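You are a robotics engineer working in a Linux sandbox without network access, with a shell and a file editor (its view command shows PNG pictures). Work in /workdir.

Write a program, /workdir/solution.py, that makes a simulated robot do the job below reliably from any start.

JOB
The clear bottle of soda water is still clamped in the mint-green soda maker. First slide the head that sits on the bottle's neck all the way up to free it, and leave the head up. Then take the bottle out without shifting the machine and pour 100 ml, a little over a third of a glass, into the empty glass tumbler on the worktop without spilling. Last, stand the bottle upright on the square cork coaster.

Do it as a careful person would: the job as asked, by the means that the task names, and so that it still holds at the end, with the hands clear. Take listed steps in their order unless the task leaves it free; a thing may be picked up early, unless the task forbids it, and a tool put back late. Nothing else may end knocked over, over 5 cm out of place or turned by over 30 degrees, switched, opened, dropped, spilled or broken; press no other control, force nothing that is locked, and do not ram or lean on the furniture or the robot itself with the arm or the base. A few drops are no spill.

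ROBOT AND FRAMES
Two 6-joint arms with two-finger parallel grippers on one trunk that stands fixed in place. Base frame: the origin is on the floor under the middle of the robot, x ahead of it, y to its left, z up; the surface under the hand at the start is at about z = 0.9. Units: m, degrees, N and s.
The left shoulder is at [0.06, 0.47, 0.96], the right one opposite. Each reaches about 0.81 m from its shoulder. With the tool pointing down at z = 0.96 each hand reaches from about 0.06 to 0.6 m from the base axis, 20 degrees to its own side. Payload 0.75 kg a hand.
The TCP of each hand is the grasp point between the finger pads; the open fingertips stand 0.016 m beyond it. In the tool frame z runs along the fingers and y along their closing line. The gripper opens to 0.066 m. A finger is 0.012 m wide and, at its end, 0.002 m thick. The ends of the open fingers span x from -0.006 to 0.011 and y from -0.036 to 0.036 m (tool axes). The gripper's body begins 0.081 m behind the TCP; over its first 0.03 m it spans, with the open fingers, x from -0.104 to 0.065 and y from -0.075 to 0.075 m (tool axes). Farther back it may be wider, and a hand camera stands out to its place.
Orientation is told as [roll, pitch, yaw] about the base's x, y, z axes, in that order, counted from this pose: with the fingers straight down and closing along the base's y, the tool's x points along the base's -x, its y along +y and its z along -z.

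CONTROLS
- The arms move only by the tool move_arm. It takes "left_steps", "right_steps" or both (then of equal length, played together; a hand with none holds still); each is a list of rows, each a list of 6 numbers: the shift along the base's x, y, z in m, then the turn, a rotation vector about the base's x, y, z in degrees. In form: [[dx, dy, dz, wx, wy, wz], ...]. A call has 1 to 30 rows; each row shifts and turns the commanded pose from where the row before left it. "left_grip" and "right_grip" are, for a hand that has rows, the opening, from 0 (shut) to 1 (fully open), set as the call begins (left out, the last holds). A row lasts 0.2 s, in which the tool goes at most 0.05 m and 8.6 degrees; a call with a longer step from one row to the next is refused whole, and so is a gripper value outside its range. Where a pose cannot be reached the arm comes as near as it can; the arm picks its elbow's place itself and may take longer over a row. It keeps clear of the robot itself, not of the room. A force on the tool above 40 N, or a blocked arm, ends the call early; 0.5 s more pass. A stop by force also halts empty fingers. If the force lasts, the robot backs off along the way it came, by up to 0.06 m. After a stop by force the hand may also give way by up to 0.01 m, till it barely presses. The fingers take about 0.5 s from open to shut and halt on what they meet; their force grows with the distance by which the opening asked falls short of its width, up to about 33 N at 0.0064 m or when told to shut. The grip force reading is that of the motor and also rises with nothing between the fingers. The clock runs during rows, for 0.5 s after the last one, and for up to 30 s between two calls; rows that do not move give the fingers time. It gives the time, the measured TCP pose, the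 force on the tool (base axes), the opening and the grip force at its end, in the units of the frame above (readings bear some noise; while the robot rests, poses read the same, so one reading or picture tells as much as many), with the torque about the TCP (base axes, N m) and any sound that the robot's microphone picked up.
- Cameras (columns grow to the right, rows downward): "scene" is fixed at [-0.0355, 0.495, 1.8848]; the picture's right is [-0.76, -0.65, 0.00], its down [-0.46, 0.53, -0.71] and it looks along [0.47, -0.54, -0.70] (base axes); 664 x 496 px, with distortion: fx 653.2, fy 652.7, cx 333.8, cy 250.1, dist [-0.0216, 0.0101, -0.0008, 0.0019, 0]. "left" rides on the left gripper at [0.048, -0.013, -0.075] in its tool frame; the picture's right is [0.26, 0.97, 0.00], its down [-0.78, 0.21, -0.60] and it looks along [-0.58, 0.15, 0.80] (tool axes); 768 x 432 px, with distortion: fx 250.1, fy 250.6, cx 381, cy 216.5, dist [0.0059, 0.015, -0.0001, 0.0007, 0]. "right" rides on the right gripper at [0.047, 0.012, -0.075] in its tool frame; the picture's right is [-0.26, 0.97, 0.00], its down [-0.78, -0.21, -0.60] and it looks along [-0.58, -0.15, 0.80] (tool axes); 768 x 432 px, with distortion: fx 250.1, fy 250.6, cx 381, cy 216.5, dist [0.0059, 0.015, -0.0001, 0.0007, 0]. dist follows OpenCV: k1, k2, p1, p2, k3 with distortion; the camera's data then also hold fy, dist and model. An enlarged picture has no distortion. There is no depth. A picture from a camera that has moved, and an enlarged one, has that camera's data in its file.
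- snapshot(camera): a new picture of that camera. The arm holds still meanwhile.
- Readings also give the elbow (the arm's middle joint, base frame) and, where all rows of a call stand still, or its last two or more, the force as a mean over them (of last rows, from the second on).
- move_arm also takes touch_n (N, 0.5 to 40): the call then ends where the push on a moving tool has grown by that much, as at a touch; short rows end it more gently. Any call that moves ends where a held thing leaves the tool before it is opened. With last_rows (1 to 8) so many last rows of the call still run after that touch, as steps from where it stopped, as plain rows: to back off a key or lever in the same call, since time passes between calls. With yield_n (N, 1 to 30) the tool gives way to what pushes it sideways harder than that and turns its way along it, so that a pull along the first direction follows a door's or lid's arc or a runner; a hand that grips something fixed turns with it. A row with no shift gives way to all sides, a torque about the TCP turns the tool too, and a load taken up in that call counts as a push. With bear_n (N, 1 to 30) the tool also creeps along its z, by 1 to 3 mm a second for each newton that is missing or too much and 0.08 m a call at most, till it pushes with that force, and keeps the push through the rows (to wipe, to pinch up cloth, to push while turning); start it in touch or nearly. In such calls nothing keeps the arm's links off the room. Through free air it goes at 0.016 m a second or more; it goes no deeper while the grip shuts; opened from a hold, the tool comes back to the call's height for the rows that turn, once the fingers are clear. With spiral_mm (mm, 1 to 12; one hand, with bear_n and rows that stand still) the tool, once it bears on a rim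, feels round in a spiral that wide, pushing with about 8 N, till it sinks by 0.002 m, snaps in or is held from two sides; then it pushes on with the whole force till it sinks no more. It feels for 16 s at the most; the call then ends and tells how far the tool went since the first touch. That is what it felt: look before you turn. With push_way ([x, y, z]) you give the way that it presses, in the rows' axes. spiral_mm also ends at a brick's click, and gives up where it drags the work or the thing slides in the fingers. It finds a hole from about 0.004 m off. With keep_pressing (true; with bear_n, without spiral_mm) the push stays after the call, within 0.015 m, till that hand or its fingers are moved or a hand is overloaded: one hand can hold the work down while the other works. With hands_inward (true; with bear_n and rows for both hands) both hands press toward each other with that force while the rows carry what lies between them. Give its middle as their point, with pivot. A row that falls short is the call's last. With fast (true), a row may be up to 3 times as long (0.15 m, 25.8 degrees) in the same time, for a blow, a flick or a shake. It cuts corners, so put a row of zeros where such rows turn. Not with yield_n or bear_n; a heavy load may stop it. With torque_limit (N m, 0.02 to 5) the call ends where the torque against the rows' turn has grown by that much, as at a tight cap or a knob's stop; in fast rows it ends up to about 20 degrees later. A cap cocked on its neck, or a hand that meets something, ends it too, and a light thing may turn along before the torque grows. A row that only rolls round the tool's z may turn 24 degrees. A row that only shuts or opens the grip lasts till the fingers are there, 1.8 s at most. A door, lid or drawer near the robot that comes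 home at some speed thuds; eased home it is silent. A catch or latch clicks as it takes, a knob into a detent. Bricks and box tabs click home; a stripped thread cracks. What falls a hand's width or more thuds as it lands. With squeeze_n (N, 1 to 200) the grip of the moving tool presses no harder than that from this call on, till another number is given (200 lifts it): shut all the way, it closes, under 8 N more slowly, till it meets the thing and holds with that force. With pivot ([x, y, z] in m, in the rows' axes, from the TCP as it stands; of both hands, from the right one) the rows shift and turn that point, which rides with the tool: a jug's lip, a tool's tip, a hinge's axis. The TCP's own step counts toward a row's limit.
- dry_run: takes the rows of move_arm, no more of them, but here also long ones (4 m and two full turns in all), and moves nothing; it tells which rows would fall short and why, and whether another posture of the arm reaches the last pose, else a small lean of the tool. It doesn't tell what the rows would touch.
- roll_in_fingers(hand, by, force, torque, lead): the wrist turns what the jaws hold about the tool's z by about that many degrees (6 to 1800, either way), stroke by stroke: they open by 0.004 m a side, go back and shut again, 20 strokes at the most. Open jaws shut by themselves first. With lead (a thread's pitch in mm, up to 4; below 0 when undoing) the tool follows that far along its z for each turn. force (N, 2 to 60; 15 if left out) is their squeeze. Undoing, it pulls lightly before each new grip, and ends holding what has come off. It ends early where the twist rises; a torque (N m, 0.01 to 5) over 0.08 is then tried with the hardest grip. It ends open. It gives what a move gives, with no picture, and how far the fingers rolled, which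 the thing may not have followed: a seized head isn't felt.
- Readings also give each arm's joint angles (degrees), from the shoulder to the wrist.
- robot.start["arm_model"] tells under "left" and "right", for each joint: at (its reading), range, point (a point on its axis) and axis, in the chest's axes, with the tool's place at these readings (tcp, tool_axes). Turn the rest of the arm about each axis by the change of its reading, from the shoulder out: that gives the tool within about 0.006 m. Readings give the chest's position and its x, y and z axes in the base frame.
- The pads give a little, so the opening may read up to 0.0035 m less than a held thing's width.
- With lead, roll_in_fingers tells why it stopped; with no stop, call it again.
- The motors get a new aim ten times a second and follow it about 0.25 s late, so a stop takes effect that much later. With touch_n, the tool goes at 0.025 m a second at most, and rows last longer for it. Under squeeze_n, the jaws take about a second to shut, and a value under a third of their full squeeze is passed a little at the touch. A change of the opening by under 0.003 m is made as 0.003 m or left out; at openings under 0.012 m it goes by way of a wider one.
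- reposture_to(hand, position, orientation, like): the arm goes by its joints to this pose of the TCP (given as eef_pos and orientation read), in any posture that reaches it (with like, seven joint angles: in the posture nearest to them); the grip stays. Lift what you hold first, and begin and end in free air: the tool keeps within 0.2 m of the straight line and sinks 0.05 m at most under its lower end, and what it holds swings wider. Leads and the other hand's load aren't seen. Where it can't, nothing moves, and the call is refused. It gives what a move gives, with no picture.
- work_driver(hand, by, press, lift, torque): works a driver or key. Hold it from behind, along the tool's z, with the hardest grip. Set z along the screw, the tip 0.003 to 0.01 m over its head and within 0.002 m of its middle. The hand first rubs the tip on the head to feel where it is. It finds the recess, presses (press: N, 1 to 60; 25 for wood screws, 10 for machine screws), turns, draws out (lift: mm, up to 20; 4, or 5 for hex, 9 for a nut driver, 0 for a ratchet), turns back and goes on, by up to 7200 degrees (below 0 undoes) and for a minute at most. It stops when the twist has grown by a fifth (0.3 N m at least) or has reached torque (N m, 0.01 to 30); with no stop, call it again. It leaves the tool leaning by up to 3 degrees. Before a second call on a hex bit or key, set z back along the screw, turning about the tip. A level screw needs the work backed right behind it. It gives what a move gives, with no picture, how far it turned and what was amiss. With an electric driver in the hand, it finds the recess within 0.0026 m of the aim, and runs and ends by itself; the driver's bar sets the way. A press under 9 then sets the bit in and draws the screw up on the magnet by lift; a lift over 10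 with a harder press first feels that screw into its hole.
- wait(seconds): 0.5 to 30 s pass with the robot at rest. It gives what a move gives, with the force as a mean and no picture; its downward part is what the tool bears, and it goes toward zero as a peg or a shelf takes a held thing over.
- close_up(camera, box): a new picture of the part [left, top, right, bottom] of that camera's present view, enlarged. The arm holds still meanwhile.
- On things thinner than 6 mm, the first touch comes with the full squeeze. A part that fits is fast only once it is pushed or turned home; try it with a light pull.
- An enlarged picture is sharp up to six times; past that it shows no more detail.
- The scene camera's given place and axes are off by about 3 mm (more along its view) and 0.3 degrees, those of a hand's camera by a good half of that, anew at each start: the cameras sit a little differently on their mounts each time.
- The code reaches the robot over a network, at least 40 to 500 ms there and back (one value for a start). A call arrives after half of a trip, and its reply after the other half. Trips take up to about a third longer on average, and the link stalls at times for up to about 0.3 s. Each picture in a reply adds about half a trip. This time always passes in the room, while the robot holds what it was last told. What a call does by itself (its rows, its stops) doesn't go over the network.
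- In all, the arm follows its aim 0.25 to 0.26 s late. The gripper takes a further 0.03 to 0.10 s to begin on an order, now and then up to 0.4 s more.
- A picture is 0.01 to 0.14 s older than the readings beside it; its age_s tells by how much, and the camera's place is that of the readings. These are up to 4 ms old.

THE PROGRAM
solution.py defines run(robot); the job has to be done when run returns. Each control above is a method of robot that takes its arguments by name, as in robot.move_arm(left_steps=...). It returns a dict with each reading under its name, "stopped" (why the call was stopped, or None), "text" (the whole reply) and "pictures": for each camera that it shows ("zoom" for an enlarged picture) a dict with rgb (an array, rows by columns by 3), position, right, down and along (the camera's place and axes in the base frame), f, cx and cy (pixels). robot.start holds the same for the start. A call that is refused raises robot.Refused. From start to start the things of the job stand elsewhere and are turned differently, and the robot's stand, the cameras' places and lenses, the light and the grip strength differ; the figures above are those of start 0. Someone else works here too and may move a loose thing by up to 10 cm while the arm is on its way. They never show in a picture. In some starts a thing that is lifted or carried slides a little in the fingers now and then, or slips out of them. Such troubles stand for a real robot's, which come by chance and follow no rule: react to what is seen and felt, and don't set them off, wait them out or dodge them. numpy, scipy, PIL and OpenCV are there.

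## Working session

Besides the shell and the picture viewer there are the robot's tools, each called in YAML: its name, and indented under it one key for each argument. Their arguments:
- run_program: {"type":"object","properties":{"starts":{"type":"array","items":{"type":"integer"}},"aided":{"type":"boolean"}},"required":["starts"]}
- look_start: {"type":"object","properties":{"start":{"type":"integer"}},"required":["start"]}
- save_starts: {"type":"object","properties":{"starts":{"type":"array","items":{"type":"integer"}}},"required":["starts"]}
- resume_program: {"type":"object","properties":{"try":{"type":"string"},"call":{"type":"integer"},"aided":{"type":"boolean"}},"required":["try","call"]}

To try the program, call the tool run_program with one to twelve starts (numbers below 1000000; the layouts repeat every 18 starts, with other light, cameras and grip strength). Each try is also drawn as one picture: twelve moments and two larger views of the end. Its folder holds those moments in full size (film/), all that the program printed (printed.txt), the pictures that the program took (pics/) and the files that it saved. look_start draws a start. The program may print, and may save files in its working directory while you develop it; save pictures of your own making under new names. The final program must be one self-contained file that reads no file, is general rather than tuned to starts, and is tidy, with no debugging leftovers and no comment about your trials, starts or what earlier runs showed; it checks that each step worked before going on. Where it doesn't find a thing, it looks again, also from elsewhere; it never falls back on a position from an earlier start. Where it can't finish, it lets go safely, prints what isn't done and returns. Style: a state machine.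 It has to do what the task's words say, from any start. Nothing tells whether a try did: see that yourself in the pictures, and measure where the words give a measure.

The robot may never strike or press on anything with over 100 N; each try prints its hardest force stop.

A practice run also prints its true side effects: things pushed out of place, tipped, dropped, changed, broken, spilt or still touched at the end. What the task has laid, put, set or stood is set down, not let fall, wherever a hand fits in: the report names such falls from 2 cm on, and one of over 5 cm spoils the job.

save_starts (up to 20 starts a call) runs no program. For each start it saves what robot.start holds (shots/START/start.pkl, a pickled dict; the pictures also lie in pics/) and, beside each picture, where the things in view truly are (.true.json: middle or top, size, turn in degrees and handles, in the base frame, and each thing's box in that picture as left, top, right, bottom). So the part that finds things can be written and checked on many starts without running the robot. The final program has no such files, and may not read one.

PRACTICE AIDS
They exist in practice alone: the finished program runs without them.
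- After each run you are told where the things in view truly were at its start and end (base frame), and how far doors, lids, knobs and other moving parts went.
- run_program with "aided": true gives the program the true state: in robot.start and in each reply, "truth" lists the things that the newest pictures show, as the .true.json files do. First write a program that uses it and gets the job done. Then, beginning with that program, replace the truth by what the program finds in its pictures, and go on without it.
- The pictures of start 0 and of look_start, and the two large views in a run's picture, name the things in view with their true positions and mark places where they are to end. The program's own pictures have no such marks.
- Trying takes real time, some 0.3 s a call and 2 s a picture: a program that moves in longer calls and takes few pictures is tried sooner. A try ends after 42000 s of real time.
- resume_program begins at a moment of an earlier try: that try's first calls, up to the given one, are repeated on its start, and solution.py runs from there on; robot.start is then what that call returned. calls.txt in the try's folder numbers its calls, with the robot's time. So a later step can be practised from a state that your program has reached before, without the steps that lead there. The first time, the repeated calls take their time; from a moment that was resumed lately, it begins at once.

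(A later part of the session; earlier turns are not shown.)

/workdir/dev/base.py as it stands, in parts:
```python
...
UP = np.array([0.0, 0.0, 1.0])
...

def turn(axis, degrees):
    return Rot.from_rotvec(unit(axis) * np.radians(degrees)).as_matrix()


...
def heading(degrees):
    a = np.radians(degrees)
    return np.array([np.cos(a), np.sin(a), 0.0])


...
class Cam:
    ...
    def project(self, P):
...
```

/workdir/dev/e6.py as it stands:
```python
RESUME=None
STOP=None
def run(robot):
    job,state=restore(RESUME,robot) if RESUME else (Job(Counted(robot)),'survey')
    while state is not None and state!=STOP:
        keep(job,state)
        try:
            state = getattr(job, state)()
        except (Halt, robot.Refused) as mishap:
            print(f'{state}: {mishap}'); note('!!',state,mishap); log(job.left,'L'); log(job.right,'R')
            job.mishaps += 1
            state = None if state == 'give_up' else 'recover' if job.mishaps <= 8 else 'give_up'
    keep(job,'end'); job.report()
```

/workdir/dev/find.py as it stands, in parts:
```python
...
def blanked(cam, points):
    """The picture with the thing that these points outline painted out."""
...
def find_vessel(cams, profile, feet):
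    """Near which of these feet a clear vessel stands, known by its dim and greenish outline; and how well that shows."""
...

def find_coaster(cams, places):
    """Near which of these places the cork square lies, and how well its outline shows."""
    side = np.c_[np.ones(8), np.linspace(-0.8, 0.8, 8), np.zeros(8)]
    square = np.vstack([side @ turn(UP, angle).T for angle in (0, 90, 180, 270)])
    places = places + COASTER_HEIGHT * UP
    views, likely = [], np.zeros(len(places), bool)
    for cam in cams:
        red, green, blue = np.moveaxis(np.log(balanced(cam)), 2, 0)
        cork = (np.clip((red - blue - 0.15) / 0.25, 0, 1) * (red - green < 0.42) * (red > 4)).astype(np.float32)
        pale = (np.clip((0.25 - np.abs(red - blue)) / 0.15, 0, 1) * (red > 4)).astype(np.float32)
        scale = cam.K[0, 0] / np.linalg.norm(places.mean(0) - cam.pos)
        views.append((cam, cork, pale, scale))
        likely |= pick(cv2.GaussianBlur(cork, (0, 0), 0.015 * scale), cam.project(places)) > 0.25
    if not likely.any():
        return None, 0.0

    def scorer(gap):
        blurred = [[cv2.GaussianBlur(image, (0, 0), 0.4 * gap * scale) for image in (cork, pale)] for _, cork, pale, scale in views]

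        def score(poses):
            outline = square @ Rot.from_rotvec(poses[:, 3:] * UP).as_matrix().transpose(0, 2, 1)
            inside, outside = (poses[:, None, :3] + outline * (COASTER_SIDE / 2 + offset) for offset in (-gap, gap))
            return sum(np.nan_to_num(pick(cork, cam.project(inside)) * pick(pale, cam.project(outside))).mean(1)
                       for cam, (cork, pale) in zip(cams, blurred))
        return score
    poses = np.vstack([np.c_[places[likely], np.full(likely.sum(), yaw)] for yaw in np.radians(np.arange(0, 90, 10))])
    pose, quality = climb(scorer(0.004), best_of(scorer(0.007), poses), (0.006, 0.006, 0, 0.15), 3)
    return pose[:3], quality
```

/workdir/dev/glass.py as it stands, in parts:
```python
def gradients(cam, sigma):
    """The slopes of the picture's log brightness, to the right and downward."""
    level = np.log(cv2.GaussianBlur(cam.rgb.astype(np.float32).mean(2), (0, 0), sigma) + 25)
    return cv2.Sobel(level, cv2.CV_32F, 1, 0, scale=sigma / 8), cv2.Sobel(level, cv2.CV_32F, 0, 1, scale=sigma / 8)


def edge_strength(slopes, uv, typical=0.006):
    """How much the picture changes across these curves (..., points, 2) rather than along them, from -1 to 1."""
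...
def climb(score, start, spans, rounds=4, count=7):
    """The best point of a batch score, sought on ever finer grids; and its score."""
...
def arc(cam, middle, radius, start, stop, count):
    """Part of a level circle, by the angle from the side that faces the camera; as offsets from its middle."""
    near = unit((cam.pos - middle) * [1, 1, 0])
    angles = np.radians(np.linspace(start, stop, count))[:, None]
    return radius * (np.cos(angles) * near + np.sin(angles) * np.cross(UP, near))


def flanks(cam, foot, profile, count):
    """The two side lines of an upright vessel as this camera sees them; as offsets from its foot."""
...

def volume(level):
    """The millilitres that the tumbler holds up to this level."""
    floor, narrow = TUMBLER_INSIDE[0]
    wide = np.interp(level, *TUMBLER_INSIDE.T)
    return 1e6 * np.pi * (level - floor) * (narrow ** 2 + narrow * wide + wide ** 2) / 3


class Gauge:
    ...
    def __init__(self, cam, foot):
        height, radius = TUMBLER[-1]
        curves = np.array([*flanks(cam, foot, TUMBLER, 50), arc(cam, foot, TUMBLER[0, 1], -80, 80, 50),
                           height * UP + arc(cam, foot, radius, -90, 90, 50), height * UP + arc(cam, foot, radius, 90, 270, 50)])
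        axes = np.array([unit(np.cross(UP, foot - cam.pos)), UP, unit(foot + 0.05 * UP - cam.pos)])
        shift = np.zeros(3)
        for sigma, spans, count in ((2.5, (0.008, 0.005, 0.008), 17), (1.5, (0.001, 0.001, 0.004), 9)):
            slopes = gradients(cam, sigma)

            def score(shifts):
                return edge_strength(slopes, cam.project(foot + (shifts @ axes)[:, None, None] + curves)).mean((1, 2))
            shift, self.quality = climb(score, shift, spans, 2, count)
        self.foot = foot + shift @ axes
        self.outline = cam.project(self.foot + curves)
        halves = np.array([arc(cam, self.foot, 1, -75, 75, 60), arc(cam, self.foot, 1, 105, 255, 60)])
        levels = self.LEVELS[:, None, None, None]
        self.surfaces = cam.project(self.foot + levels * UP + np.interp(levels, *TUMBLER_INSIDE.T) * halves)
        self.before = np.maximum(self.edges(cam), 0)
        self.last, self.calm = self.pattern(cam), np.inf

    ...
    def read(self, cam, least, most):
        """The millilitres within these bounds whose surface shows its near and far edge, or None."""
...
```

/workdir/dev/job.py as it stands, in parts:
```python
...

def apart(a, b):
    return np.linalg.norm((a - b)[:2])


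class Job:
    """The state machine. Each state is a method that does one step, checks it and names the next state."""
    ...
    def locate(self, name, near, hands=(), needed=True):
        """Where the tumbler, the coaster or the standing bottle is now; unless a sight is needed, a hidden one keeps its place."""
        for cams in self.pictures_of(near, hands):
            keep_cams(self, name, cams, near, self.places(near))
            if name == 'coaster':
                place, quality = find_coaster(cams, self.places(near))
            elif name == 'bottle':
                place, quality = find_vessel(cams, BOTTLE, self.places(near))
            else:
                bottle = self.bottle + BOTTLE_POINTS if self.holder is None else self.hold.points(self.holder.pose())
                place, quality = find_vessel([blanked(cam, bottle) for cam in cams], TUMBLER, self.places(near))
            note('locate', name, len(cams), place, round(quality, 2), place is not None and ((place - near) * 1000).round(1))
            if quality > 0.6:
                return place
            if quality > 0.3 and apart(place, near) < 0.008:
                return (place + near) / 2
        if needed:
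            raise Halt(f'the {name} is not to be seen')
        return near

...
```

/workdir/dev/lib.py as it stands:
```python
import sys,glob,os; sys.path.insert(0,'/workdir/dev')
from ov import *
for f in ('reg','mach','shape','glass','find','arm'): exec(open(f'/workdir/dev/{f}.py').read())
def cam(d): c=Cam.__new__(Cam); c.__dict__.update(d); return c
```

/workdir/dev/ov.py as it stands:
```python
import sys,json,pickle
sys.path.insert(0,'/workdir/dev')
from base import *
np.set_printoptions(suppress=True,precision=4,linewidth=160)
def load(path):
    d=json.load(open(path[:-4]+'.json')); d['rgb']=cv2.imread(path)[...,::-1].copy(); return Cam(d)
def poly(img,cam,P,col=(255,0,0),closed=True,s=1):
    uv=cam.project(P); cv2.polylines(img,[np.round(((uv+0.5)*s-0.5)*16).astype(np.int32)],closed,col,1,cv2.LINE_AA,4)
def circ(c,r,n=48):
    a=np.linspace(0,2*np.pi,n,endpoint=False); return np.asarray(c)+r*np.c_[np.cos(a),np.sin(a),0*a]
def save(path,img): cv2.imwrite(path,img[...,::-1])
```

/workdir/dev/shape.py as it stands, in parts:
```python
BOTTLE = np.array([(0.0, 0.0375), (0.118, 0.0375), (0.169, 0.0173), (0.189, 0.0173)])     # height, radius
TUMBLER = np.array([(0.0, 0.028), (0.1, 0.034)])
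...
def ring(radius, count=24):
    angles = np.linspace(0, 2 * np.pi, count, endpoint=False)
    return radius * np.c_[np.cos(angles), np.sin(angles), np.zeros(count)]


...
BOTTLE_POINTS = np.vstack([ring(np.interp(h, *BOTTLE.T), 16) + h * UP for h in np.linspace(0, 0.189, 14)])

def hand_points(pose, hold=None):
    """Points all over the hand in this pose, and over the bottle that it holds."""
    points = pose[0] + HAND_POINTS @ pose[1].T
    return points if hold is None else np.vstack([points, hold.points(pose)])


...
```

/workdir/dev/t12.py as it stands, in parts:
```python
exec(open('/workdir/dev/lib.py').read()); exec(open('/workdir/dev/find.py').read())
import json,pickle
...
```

View /workdir/w1.png

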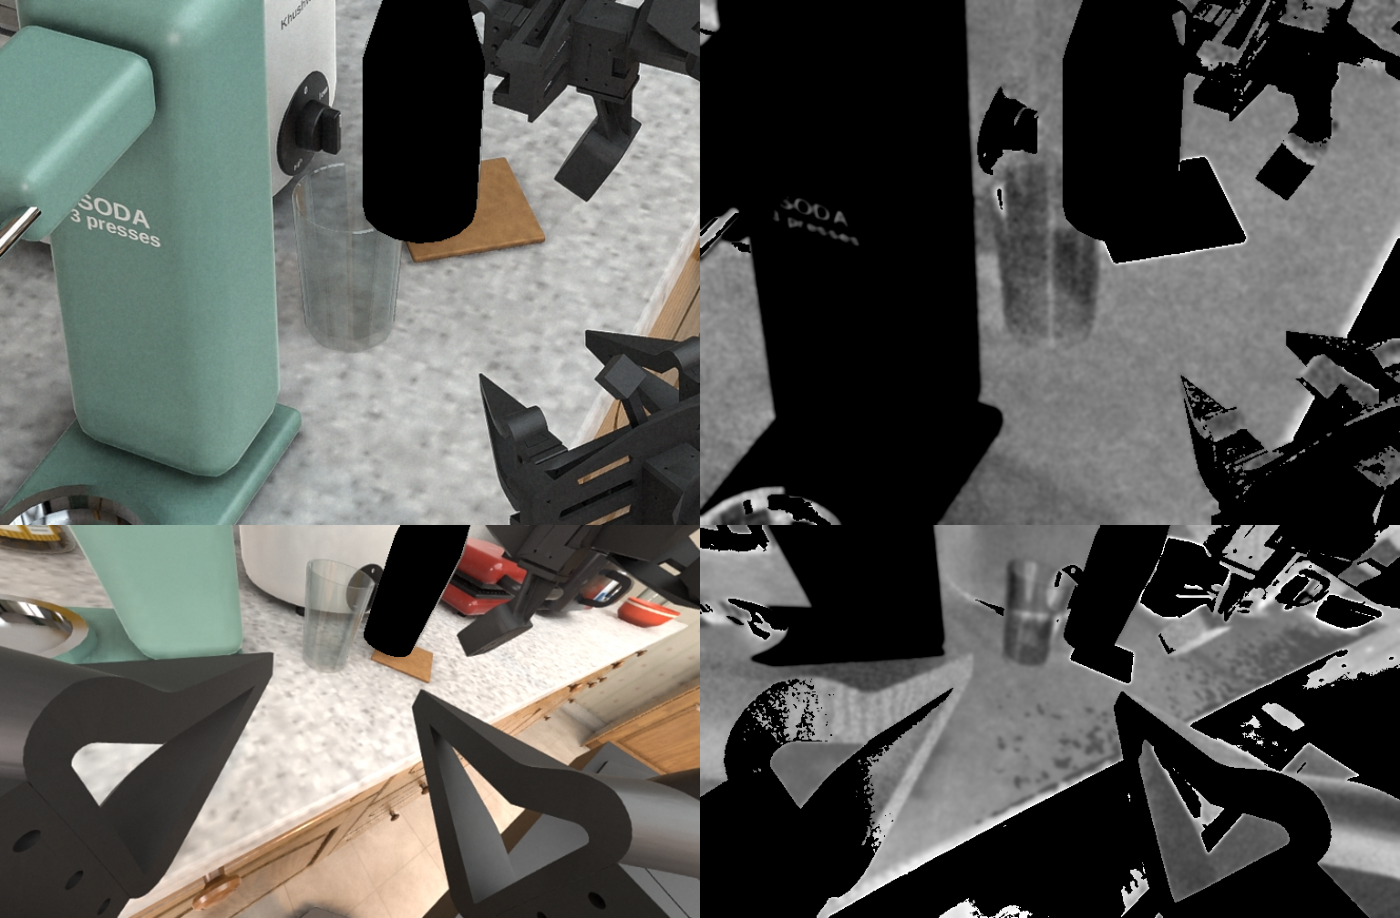

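```bash
cd /workdir; python - <<'E'
s=open('dev/glass.py').read()
s=s.replace('''def volume(level):''','''def tumbler_lines(cam, foot):
    """The flanks, the near foot line and the rim of the tumbler as this camera sees them; as offsets from its foot."""
    height, radius = TUMBLER[-1]
    return np.array([*flanks(cam, foot, TUMBLER, 50), arc(cam, foot, TUMBLER[0, 1], -80, 80, 50),
                     height * UP + arc(cam, foot, radius, -90, 90, 50), height * UP + arc(cam, foot, radius, 90, 270, 50)])


def fit_tumbler(cams, foot):
    """The place near this foot where the tumbler's fine edges show best, and how well they do."""
    views = [(cam, tumbler_lines(cam, foot), gradients(cam, max(SIG * cam.K[0, 0] / np.linalg.norm(foot - cam.pos), 0.8))) for cam in cams]

    def score(feet):
        return sum(edge_strength(slopes, cam.project(feet[:, None, None] + lines)).mean((1, 2)) for cam, lines, slopes in views)
    return climb(score, foot, (0.016, 0.016, 0), 2, 33)
SIG=0.0008


def volume(level):''')
s=s.replace('''        height, radius = TUMBLER[-1]
        curves = np.array([*flanks(cam, foot, TUMBLER, 50), arc(cam, foot, TUMBLER[0, 1], -80, 80, 50),
                           height * UP + arc(cam, foot, radius, -90, 90, 50), height * UP + arc(cam, foot, radius, 90, 270, 50)])
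''','''        curves = tumbler_lines(cam, foot)
''')
open('dev/glass.py','w').write(s)
E
cat > dev/w8.py <<'E'
exec(open('/workdir/dev/lib.py').read())
import pickle
rng=np.random.default_rng(0)
for SIG in (0.0005,0.0008,0.0012):
 print(SIG)
 for d in sys.argv[1:]:
  out=[]
  for f in sorted(glob.glob(d+'/cams_*_tumbler.pkl'),key=lambda f:int(f.split('_')[-2]))[:8]:
    name,cs,near,places,T=pickle.load(open(f,'rb')); cs=[cam(c) for c in cs]
    if not out: true=near
    p,q=fit_tumbler(cs,true+np.r_[rng.uniform(-.01,.01,2),0]); p2,q2=max((fit_tumbler(cs,true+o) for o in ([.03,0,0],[-.03,0,0],[0,.03,0],[0,-.03,0])),key=lambda x:x[1])
    out.append('%d:%2.0f,%2.0f %.2f/%.2f'%(len(cs),*(1000*(p-true)[:2]),q,q2))
  print(d[-2:],' | '.join(out))
E
python dev/w8.py runs/026_start{4,6,7,8,10,13,15,16}
```

```text
0.0005
t4 1:-0,-1 0.58/0.28 | 1:-0,-1 0.53/0.21 | 1:-0,-1 0.52/0.17 | 2: 0,-0 0.93/0.29
t6 1:-0,-0 0.72/0.25 | 1:-0, 0 0.65/0.22 | 1:-0,-0 0.61/0.24 | 1:-1, 1 0.13/0.06 | 1:-1,-1 0.40/0.29 | 3:-1,-1 0.37/0.07 | 4:-0,-1 0.25/-0.06 | 2:-1,-2 1.13/0.22
t7 1:-0,-0 0.64/0.23 | 1:-0,-0 0.64/0.24 | 1:-0,-0 0.63/0.24 | 1:-0,-1 0.57/0.24 | 2:-0,-1 1.08/0.35 | 1: 0,-1 0.58/0.23 | 2: 0,-1 1.08/0.22
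t8 1:-0,-0 0.72/0.29 | 1:-1,-1 0.71/0.30 | 1:11,-2 0.08/0.14 | 3: 1,23 -0.10/0.06 | 4: 2,14 -0.24/0.06 | 1: 1,13 0.11/0.11 | 3:-7, 6 -0.03/0.07 | 4:-5, 5 -0.14/-0.12
10 1:-0, 1 0.78/0.26 | 1: 0, 1 0.63/0.20 | 1:-0, 1 0.62/0.19 | 1: 0, 1 0.20/0.08 | 1:-0, 2 0.25/0.30 | 3:-0, 1 0.45/0.23 | 1:-18,22 0.34/0.30 | 3:-1, 3 0.47/0.22
13 1:-0,-0 0.66/0.30 | 1:-0, 0 0.65/0.31 | 1:-0, 0 0.52/0.25 | 2:-1,-0 1.12/0.31
15 1:-2,-1 0.19/0.19 | 3:-1,-1 0.09/0.12 | 4:-8,18 -0.08/0.15 | 1:-11,-3 0.15/0.19 | 3:-1,-0 0.04/0.09 | 4:-9,17 -0.09/0.18 | 1:-1,-1 0.12/0.18 | 3:-22,24 0.07/0.11
16 1:-0,-1 0.35/0.14 | 1:-1,-1 0.54/0.29 | 1:-1,-1 0.43/0.29 | 2:-0,-0 1.00/0.29
0.0008
t4 1: 0,-1 0.58/0.30 | 1: 0,-1 0.52/0.25 | 1:-0,-1 0.51/0.22 | 2: 0,-1 0.89/0.31
t6 1:-0,-0 0.69/0.24 | 1: 0,-0 0.60/0.22 | 1:-0,-0 0.58/0.20 | 1:-0, 1 0.08/0.06 | 1:-1,-0 0.41/0.30 | 3:-1,-1 0.36/0.07 | 4: 0,-2 0.27/-0.06 | 2:-1,-1 1.10/0.24
t7 1:-0,-0 0.64/0.25 | 1:-1,-1 0.63/0.27 | 1:-0,-0 0.64/0.27 | 1:-0,-1 0.57/0.22 | 2:-0,-1 1.07/0.40 | 1:-0,-0 0.58/0.24 | 2: 0,-1 1.04/0.19
t8 1:-0,-0 0.72/0.30 | 1:-0,-0 0.70/0.30 | 1: 1,16 0.15/0.16 | 3:-2,22 -0.06/0.05 | 4: 1,16 -0.18/0.06 | 1: 3,12 0.13/0.17 | 3:-8, 5 -0.04/0.08 | 4:-4, 5 -0.13/-0.12
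10 1:-0, 1 0.73/0.23 | 1:-0, 1 0.58/0.20 | 1:-0, 1 0.56/0.18 | 1:-0, 1 0.14/0.05 | 1:-10,12 0.23/0.33 | 3:-1, 1 0.40/0.24 | 1:-7, 5 0.28/0.33 | 3:-0, 3 0.47/0.24
13 1:-1,-0 0.63/0.28 | 1:-0,-0 0.63/0.29 | 1: 0,-0 0.50/0.24 | 2:-0,-0 1.08/0.31
15 1:-2,-1 0.14/0.20 | 3:-1,-1 0.01/0.11 | 4:-1,-1 -0.14/0.19 | 1:-12,-4 0.13/0.15 | 3:-1,-1 -0.01/0.09 | 4:-1,-0 -0.10/0.18 | 1:-12,-5 0.12/0.15 | 3:-1,-1 -0.00/0.10
16 1:-0,-1 0.34/0.15 | 1:-0,-1 0.51/0.31 | 1: 0,-1 0.43/0.29 | 2:-1,-0 0.98/0.31
0.0012
t4 1: 1,-1 0.57/0.34 | 1: 0,-1 0.52/0.25 | 1:-0,-1 0.48/0.24 | 2: 1,-1 0.93/0.35
t6 1:-0,-0 0.66/0.23 | 1:-0,-0 0.57/0.25 | 1:-1, 0 0.54/0.26 | 1:-0, 0 0.06/0.08 | 1: 0,-2 0.39/0.31 | 3: 0,-3 0.36/0.06 | 4: 1,-2 0.29/-0.06 | 2:-1,-1 1.09/0.20
t7 1:-1,-1 0.58/0.32 | 1:-1,-2 0.60/0.32 | 1:-1,-2 0.58/0.33 | 1:-1,-1 0.53/0.27 | 2:-0,-1 1.03/0.39 | 1:-1,-2 0.53/0.27 | 2: 1,-2 0.98/0.25
t8 1:-1,-0 0.70/0.32 | 1:-1, 0 0.67/0.33 | 1:-9,20 0.21/0.22 | 3:-2,23 0.00/0.07 | 4:-8,13 -0.17/0.08 | 1: 2,13 0.19/0.20 | 3:-8, 8 0.04/0.09 | 4:-4, 8 -0.08/-0.06
10 1:-1, 0 0.70/0.19 | 1:-1, 0 0.53/0.18 | 1:-1, 0 0.52/0.19 | 1:-1,-0 0.10/0.04 | 1:-7,-2 0.15/0.40 | 3:-1, 2 0.32/0.29 | 1:-6, 5 0.30/0.33 | 3:-1, 2 0.41/0.27
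13 1:-1,-1 0.62/0.30 | 1:-0,-1 0.62/0.32 | 1:-0,-1 0.50/0.27 | 2:-1, 0 1.02/0.30
15 1:-8, 3 0.08/0.17 | 3:-9,19 -0.04/0.06 | 4:-19,21 -0.01/0.15 | 1:-12,-4 0.11/0.12 | 3:-4,-16 -0.04/0.07 | 4:-2, 1 -0.14/0.15 | 1:-13,-4 0.11/0.14 | 3:-22,23 0.08/0.05
16 1:-1, 0 0.32/0.16 | 1:-1,-1 0.47/0.37 | 1:-0,-1 0.42/0.33 | 2:-1,-0 0.92/0.33
```

```bash
cd /workdir; python - <<'E'
s=open('dev/glass.py').read()
a=s.index("def tumbler_lines"); b=s.index("def volume(")
s=s[:a]+'''def vessel_lines(cam, foot, profile):
    """The flanks, the near foot line and the rim of a vessel as this camera sees them; as offsets from its foot."""
    height, radius = profile[-1]
    return np.array([*flanks(cam, foot, profile, 50), arc(cam, foot, profile[0, 1], -80, 80, 50),
                     height * UP + arc(cam, foot, radius, -90, 90, 50), height * UP + arc(cam, foot, radius, 90, 270, 50)])


def fit_vessel(cams, profile, foot):
    """The place near this foot where the vessel's fine edges show best, and how well they do in the best picture."""
    views = [(cam, vessel_lines(cam, foot, profile), gradients(cam, max(0.0006 * cam.K[0, 0] / np.linalg.norm(foot - cam.pos), 0.8)))
             for cam in cams]

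    def votes(feet):
        return np.array([edge_strength(slopes, cam.project(feet[:, None, None] + lines)).mean((1, 2)) for cam, lines, slopes in views])
    foot, _ = climb(lambda feet: (np.maximum(votes(feet), 0) ** 2).sum(0), foot, (0.016, 0.016, 0), 2, 33)
    return foot, votes(foot[None]).max()


'''+s[b:]
s=s.replace("curves = tumbler_lines(cam, foot)","curves = vessel_lines(cam, foot, TUMBLER)")
open('dev/glass.py','w').write(s)
E
cat > dev/w8.py <<'E'
exec(open('/workdir/dev/lib.py').read())
import pickle
rng=np.random.default_rng(0)
for kind in ('tumbler','bottle'):
 for d in sys.argv[1:]:
  out=[]; key=lambda f:int(f.split('_')[-2])
  name,cs,near,places,T=pickle.load(open(sorted(glob.glob(d+'/cams_*_tumbler.pkl'),key=key)[0],'rb')); OFF=near-np.r_[T['tumbler']['centre'][:2],.9]
  for f in sorted(glob.glob(d+f'/cams_*_{kind}.pkl'),key=key)[:8]:
    name,cs,near,places,T=pickle.load(open(f,'rb')); cs=[cam(c) for c in cs]; P=BOTTLE if kind=='bottle' else TUMBLER
    true=np.r_[T['soda bottle' if kind=='bottle' else kind]['centre'][:2],near[2]]+OFF
    p,q=fit_vessel(cs,P,true+np.r_[rng.uniform(-.01,.01,2),0]); p2,q2=max((fit_vessel(cs,P,true+o) for o in ([.03,0,0],[-.03,0,0],[0,.03,0],[0,-.03,0])),key=lambda x:x[1])
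    c=find_vessel(cs,P,places)[0] if kind=='bottle' else None
    out.append('%d:%2.0f,%2.0f %.2f/%.2f'%(len(cs),*(1000*(p-true)[:2]),q,q2)+('' if c is None else ' (%.0f,%.0f)'%(*(1000*(c-true)[:2]),)))
  print(d[-2:],' | '.join(out))
E
python dev/w8.py runs/026_start{4,6,7,8,10,13,15,16}
```

```text
t4 1:-0,-1 0.58/0.27 | 1:-0,-1 0.54/0.22 | 1:-0,-1 0.53/0.18 | 2: 0,-0 0.50/0.34
t6 1:-0,-0 0.73/0.23 | 1:-0, 0 0.64/0.19 | 1:-0,-0 0.60/0.23 | 1:-1, 1 0.12/0.06 | 1:-1,-1 0.40/0.29 | 3:-1,-1 0.44/0.29 | 4:-0,-1 0.40/0.26 | 2:-1,-2 0.59/0.27
t7 1:-0,-0 0.63/0.23 | 1:-0,-0 0.64/0.25 | 1:-0,-1 0.63/0.25 | 1:-0,-1 0.57/0.24 | 2:-0,-1 0.55/0.43 | 1: 0,-1 0.58/0.23 | 2: 0,-1 0.61/0.28
t8 1:-0,-0 0.72/0.29 | 1:-1,-1 0.71/0.30 | 1:11,-2 0.07/0.15 | 3:-1,21 0.12/0.15 | 4: 1,18 0.17/0.18 | 1: 1,13 0.13/0.13 | 3: 4,11 0.13/0.13 | 4:12,-7 0.05/0.15
10 1:-0, 1 0.78/0.25 | 1: 0, 1 0.63/0.20 | 1:-0, 1 0.61/0.19 | 1: 0, 1 0.18/0.06 | 1:-0, 2 0.24/0.30 | 3:-0, 1 0.21/0.30 | 1:-18,21 0.35/0.30 | 3:-1, 1 0.23/0.34
13 1:-0,-0 0.66/0.29 | 1:-1,-1 0.64/0.30 | 1:-0,-0 0.51/0.25 | 2:-1,-0 0.62/0.31
15 1:-1,-1 0.18/0.20 | 3:-2,-1 0.17/0.20 | 4:-11,-5 0.11/0.20 | 1:-11,-3 0.15/0.18 | 3:-11,-3 0.14/0.18 | 4:-11,-4 0.13/0.17 | 1:-1,-1 0.10/0.17 | 3:-13,-5 0.14/0.17
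16 1:-0,-1 0.35/0.15 | 1:-1,-1 0.54/0.28 | 1:-1,-1 0.43/0.30 | 2:-0,-0 0.60/0.28
t4 1:-1,-1 0.39/0.27 (-3,-2) | 2:-1, 2 0.45/0.25 (-2,2) | 2:-0,-3 0.49/0.20 (-1,-4)
t6 1:-0,-3 0.48/0.18 (-1,-2) | 2:-1,-0 0.41/0.15 (-2,-3) | 1: 0,-3 0.50/0.17 (-1,-0) | 2: 0, 1 0.47/0.19 (-2,-2) | 2:-0,-1 0.54/0.24 (-0,-0)
t7 1:-1,-1 0.58/0.19 (-2,-3) | 2:-1,-0 0.53/0.20 (-1,-4) | 1:-0,-3 0.58/0.19 (-1,-2) | 2: 1, 1 0.44/0.17 (-2,-1) | 2: 0,-1 0.62/0.23 (1,-2)
t8 1:-0,-1 0.51/0.17 (0,-2) | 2: 0,-1 0.42/0.16 (-0,-3) | 2:-1, 3 0.52/0.25 (-1,-1)
10 1:-1,-0 0.48/0.24 (1,-3) | 2:-1, 0 0.46/0.21 (2,-3) | 1:-1, 0 0.49/0.24 (2,-3) | 2:-1, 1 0.44/0.24 (1,-0) | 2:-0, 2 0.62/0.33 (1,3)
13 1: 1,-0 0.51/0.21 (1,-3) | 2: 0,-1 0.51/0.23 (1,-2) | 2:-1, 2 0.51/0.29 (1,-1)
15 
16 1: 1,-0 0.42/0.22 (-0,-4) | 2: 1,-0 0.36/0.22 (-0,-1) | 2:-3, 2 0.62/0.37 (1,2)
```

```bash
cd /workdir; python - <<'E'
def sub(path,*pairs):
    s=open(path).read()
    for a,b in pairs:
        assert s.count(a)==1,(path,s.count(a),a)
        s=s.replace(a,b)
    open(path,'w').write(s)
sub('dev/find.py',('''def find_coaster(''','''def find_vessel_again(cams, profile, feet, before, other):
    """The same for a vessel that was seen before, made exact by its edges; the other one, given by points, is left out."""
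    rough, tint = find_vessel([blanked(cam, other) for cam in cams], profile, feet)
    foot, edges = max((fit_vessel(cams, profile, np.r_[guess[:2], before[2]]) for guess in (rough, before)), key=lambda fit: fit[1])
    return foot, edges + 0.5 * tint * (apart(foot, rough) < 0.02)


def find_coaster('''))
sub('dev/job.py',('''def apart(a, b):
    return np.linalg.norm((a - b)[:2])


''',''),
('''                place, quality = find_vessel(cams, BOTTLE, self.places(near))
''','''                place, quality = find_vessel_again(cams, BOTTLE, self.places(near), near, self.tumbler + TUMBLER_POINTS)
'''),
("find_vessel([blanked(cam, bottle) for cam in cams], TUMBLER, self.places(near))","find_vessel_again(cams, TUMBLER, self.places(near), near, bottle)"))
sub('dev/base.py',("def turn(axis","def apart(a, b):\n    return np.linalg.norm((a - b)[:2])\n\n\ndef turn(axis"))
sub('dev/shape.py',("\n\n\ndef hand_points","\nTUMBLER_POINTS = np.vstack([ring(radius) + height * UP for height, radius in TUMBLER])\n\n\ndef hand_points"))
E
cat > dev/w9.py <<'E'
exec(open('/workdir/dev/lib.py').read())
import pickle
rng=np.random.default_rng(0)
for kind in ('tumbler','bottle'):
 for d in sys.argv[1:]:
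  out=[]; key=lambda f:int(f.split('_')[-2])
  name,cs,near,places,T=pickle.load(open(sorted(glob.glob(d+'/cams_*_tumbler.pkl'),key=key)[0],'rb')); OFF=near-np.r_[T['tumbler']['centre'][:2],.9]
  for f in sorted(glob.glob(d+f'/cams_*_{kind}.pkl'),key=key)[:7]:
    name,cs,near,places,T=pickle.load(open(f,'rb')); cs=[cam(c) for c in cs]; P=BOTTLE if kind=='bottle' else TUMBLER
    true=np.r_[T['soda bottle' if kind=='bottle' else kind]['centre'][:2],near[2]]+OFF
    other=np.r_[T['tumbler']['centre'][:2],.9]+OFF+TUMBLER_POINTS if kind=='bottle' else np.array(T['soda bottle']['centre'])-0.0945*UP+OFF+BOTTLE_POINTS
    p,q=find_vessel_again(cs,P,places,true+heading(rng.uniform(0,360))*.07,other)
    out.append('%d:%2.0f,%2.0f %.2f'%(len(cs),*(1000*(p-true)[:2]),q))
  print(d[-2:],' | '.join(out))
E
python dev/w9.py runs/026_start{4,6,7,8,10,13,15,16}; sh dev/build.sh e6.py; python dev/mock.py 54 tumbler | tail -5
```

```text
t4 1:-1,-1 0.86 | 1:-0,-1 0.75 | 1:-1,-1 0.76 | 2: 0,-0 0.80
t6 1:-0,-0 1.18 | 1:-0,-0 1.10 | 1:-0,-0 1.06 | 1:-1, 3 0.36 | 1:-0,-1 0.81 | 3:-0,-1 0.86 | 4:-1,-1 0.85
t7 1:-0,-0 1.05 | 1: 0,-0 1.02 | 1:-0,-0 1.04 | 1:-0,-1 0.92 | 2: 0,-1 0.96 | 1: 0,-0 0.97 | 2:-0,-1 0.94
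t8 1:-1,-0 1.18 | 1:-0,-1 1.16 | 1: 1,17 0.23 | 3:39,36 0.12 | 4: 5,14 0.26 | 1:-44,-39 0.13 | 3:-55,-32 0.23
10 1:-0, 1 1.22 | 1:-0, 1 0.99 | 1:-0, 1 1.00 | 1:-0, 1 0.49 | 1:122,14 0.25 | 3:-31,-59 0.30 | 1:-55,58 0.03
13 1:-1,-0 1.08 | 1:-0,-0 1.06 | 1: 0,-0 0.90 | 2:-0, 0 1.03
15 1:-73,-4 0.26 | 3:13,-35 0.23 | 4:-12,-5 0.30 | 1: 0,-61 0.24 | 3:-76,-14 0.25 | 4:-40,68 0.14 | 1:-7,33 0.27
16 1:-0,-1 0.68 | 1:-0,-1 0.85 | 1:-0,-0 0.73 | 2:-0,-0 1.00
t4 1:-2,-1 0.75 | 2:-1, 2 0.85 | 2: 0,-3 0.84
t6 1:-0,-1 0.82 | 2: 0,-4 0.69 | 1: 0,-3 0.84 | 2:-0, 1 0.80 | 2:-0,-0 0.99
t7 1:-2,-1 1.03 | 2:-1,-1 0.92 | 1:-1,-1 1.01 | 2: 1, 1 0.95 | 2: 0,-2 1.05
t8 1:-0,-2 0.92 | 2: 1,-1 0.78 | 2:-1, 3 0.94
10 1:-0,-0 0.84 | 2:-1, 0 0.73 | 1:-0,-0 0.84 | 2:-1, 1 0.81 | 2: 0, 3 1.06
13 1: 1,-0 0.98 | 2: 0,-1 0.98 | 2:-1, 1 0.88
15 
16 1: 0,-0 0.84 | 2: 1,-0 0.80 | 2:-3, 2 1.04
failed 0
```

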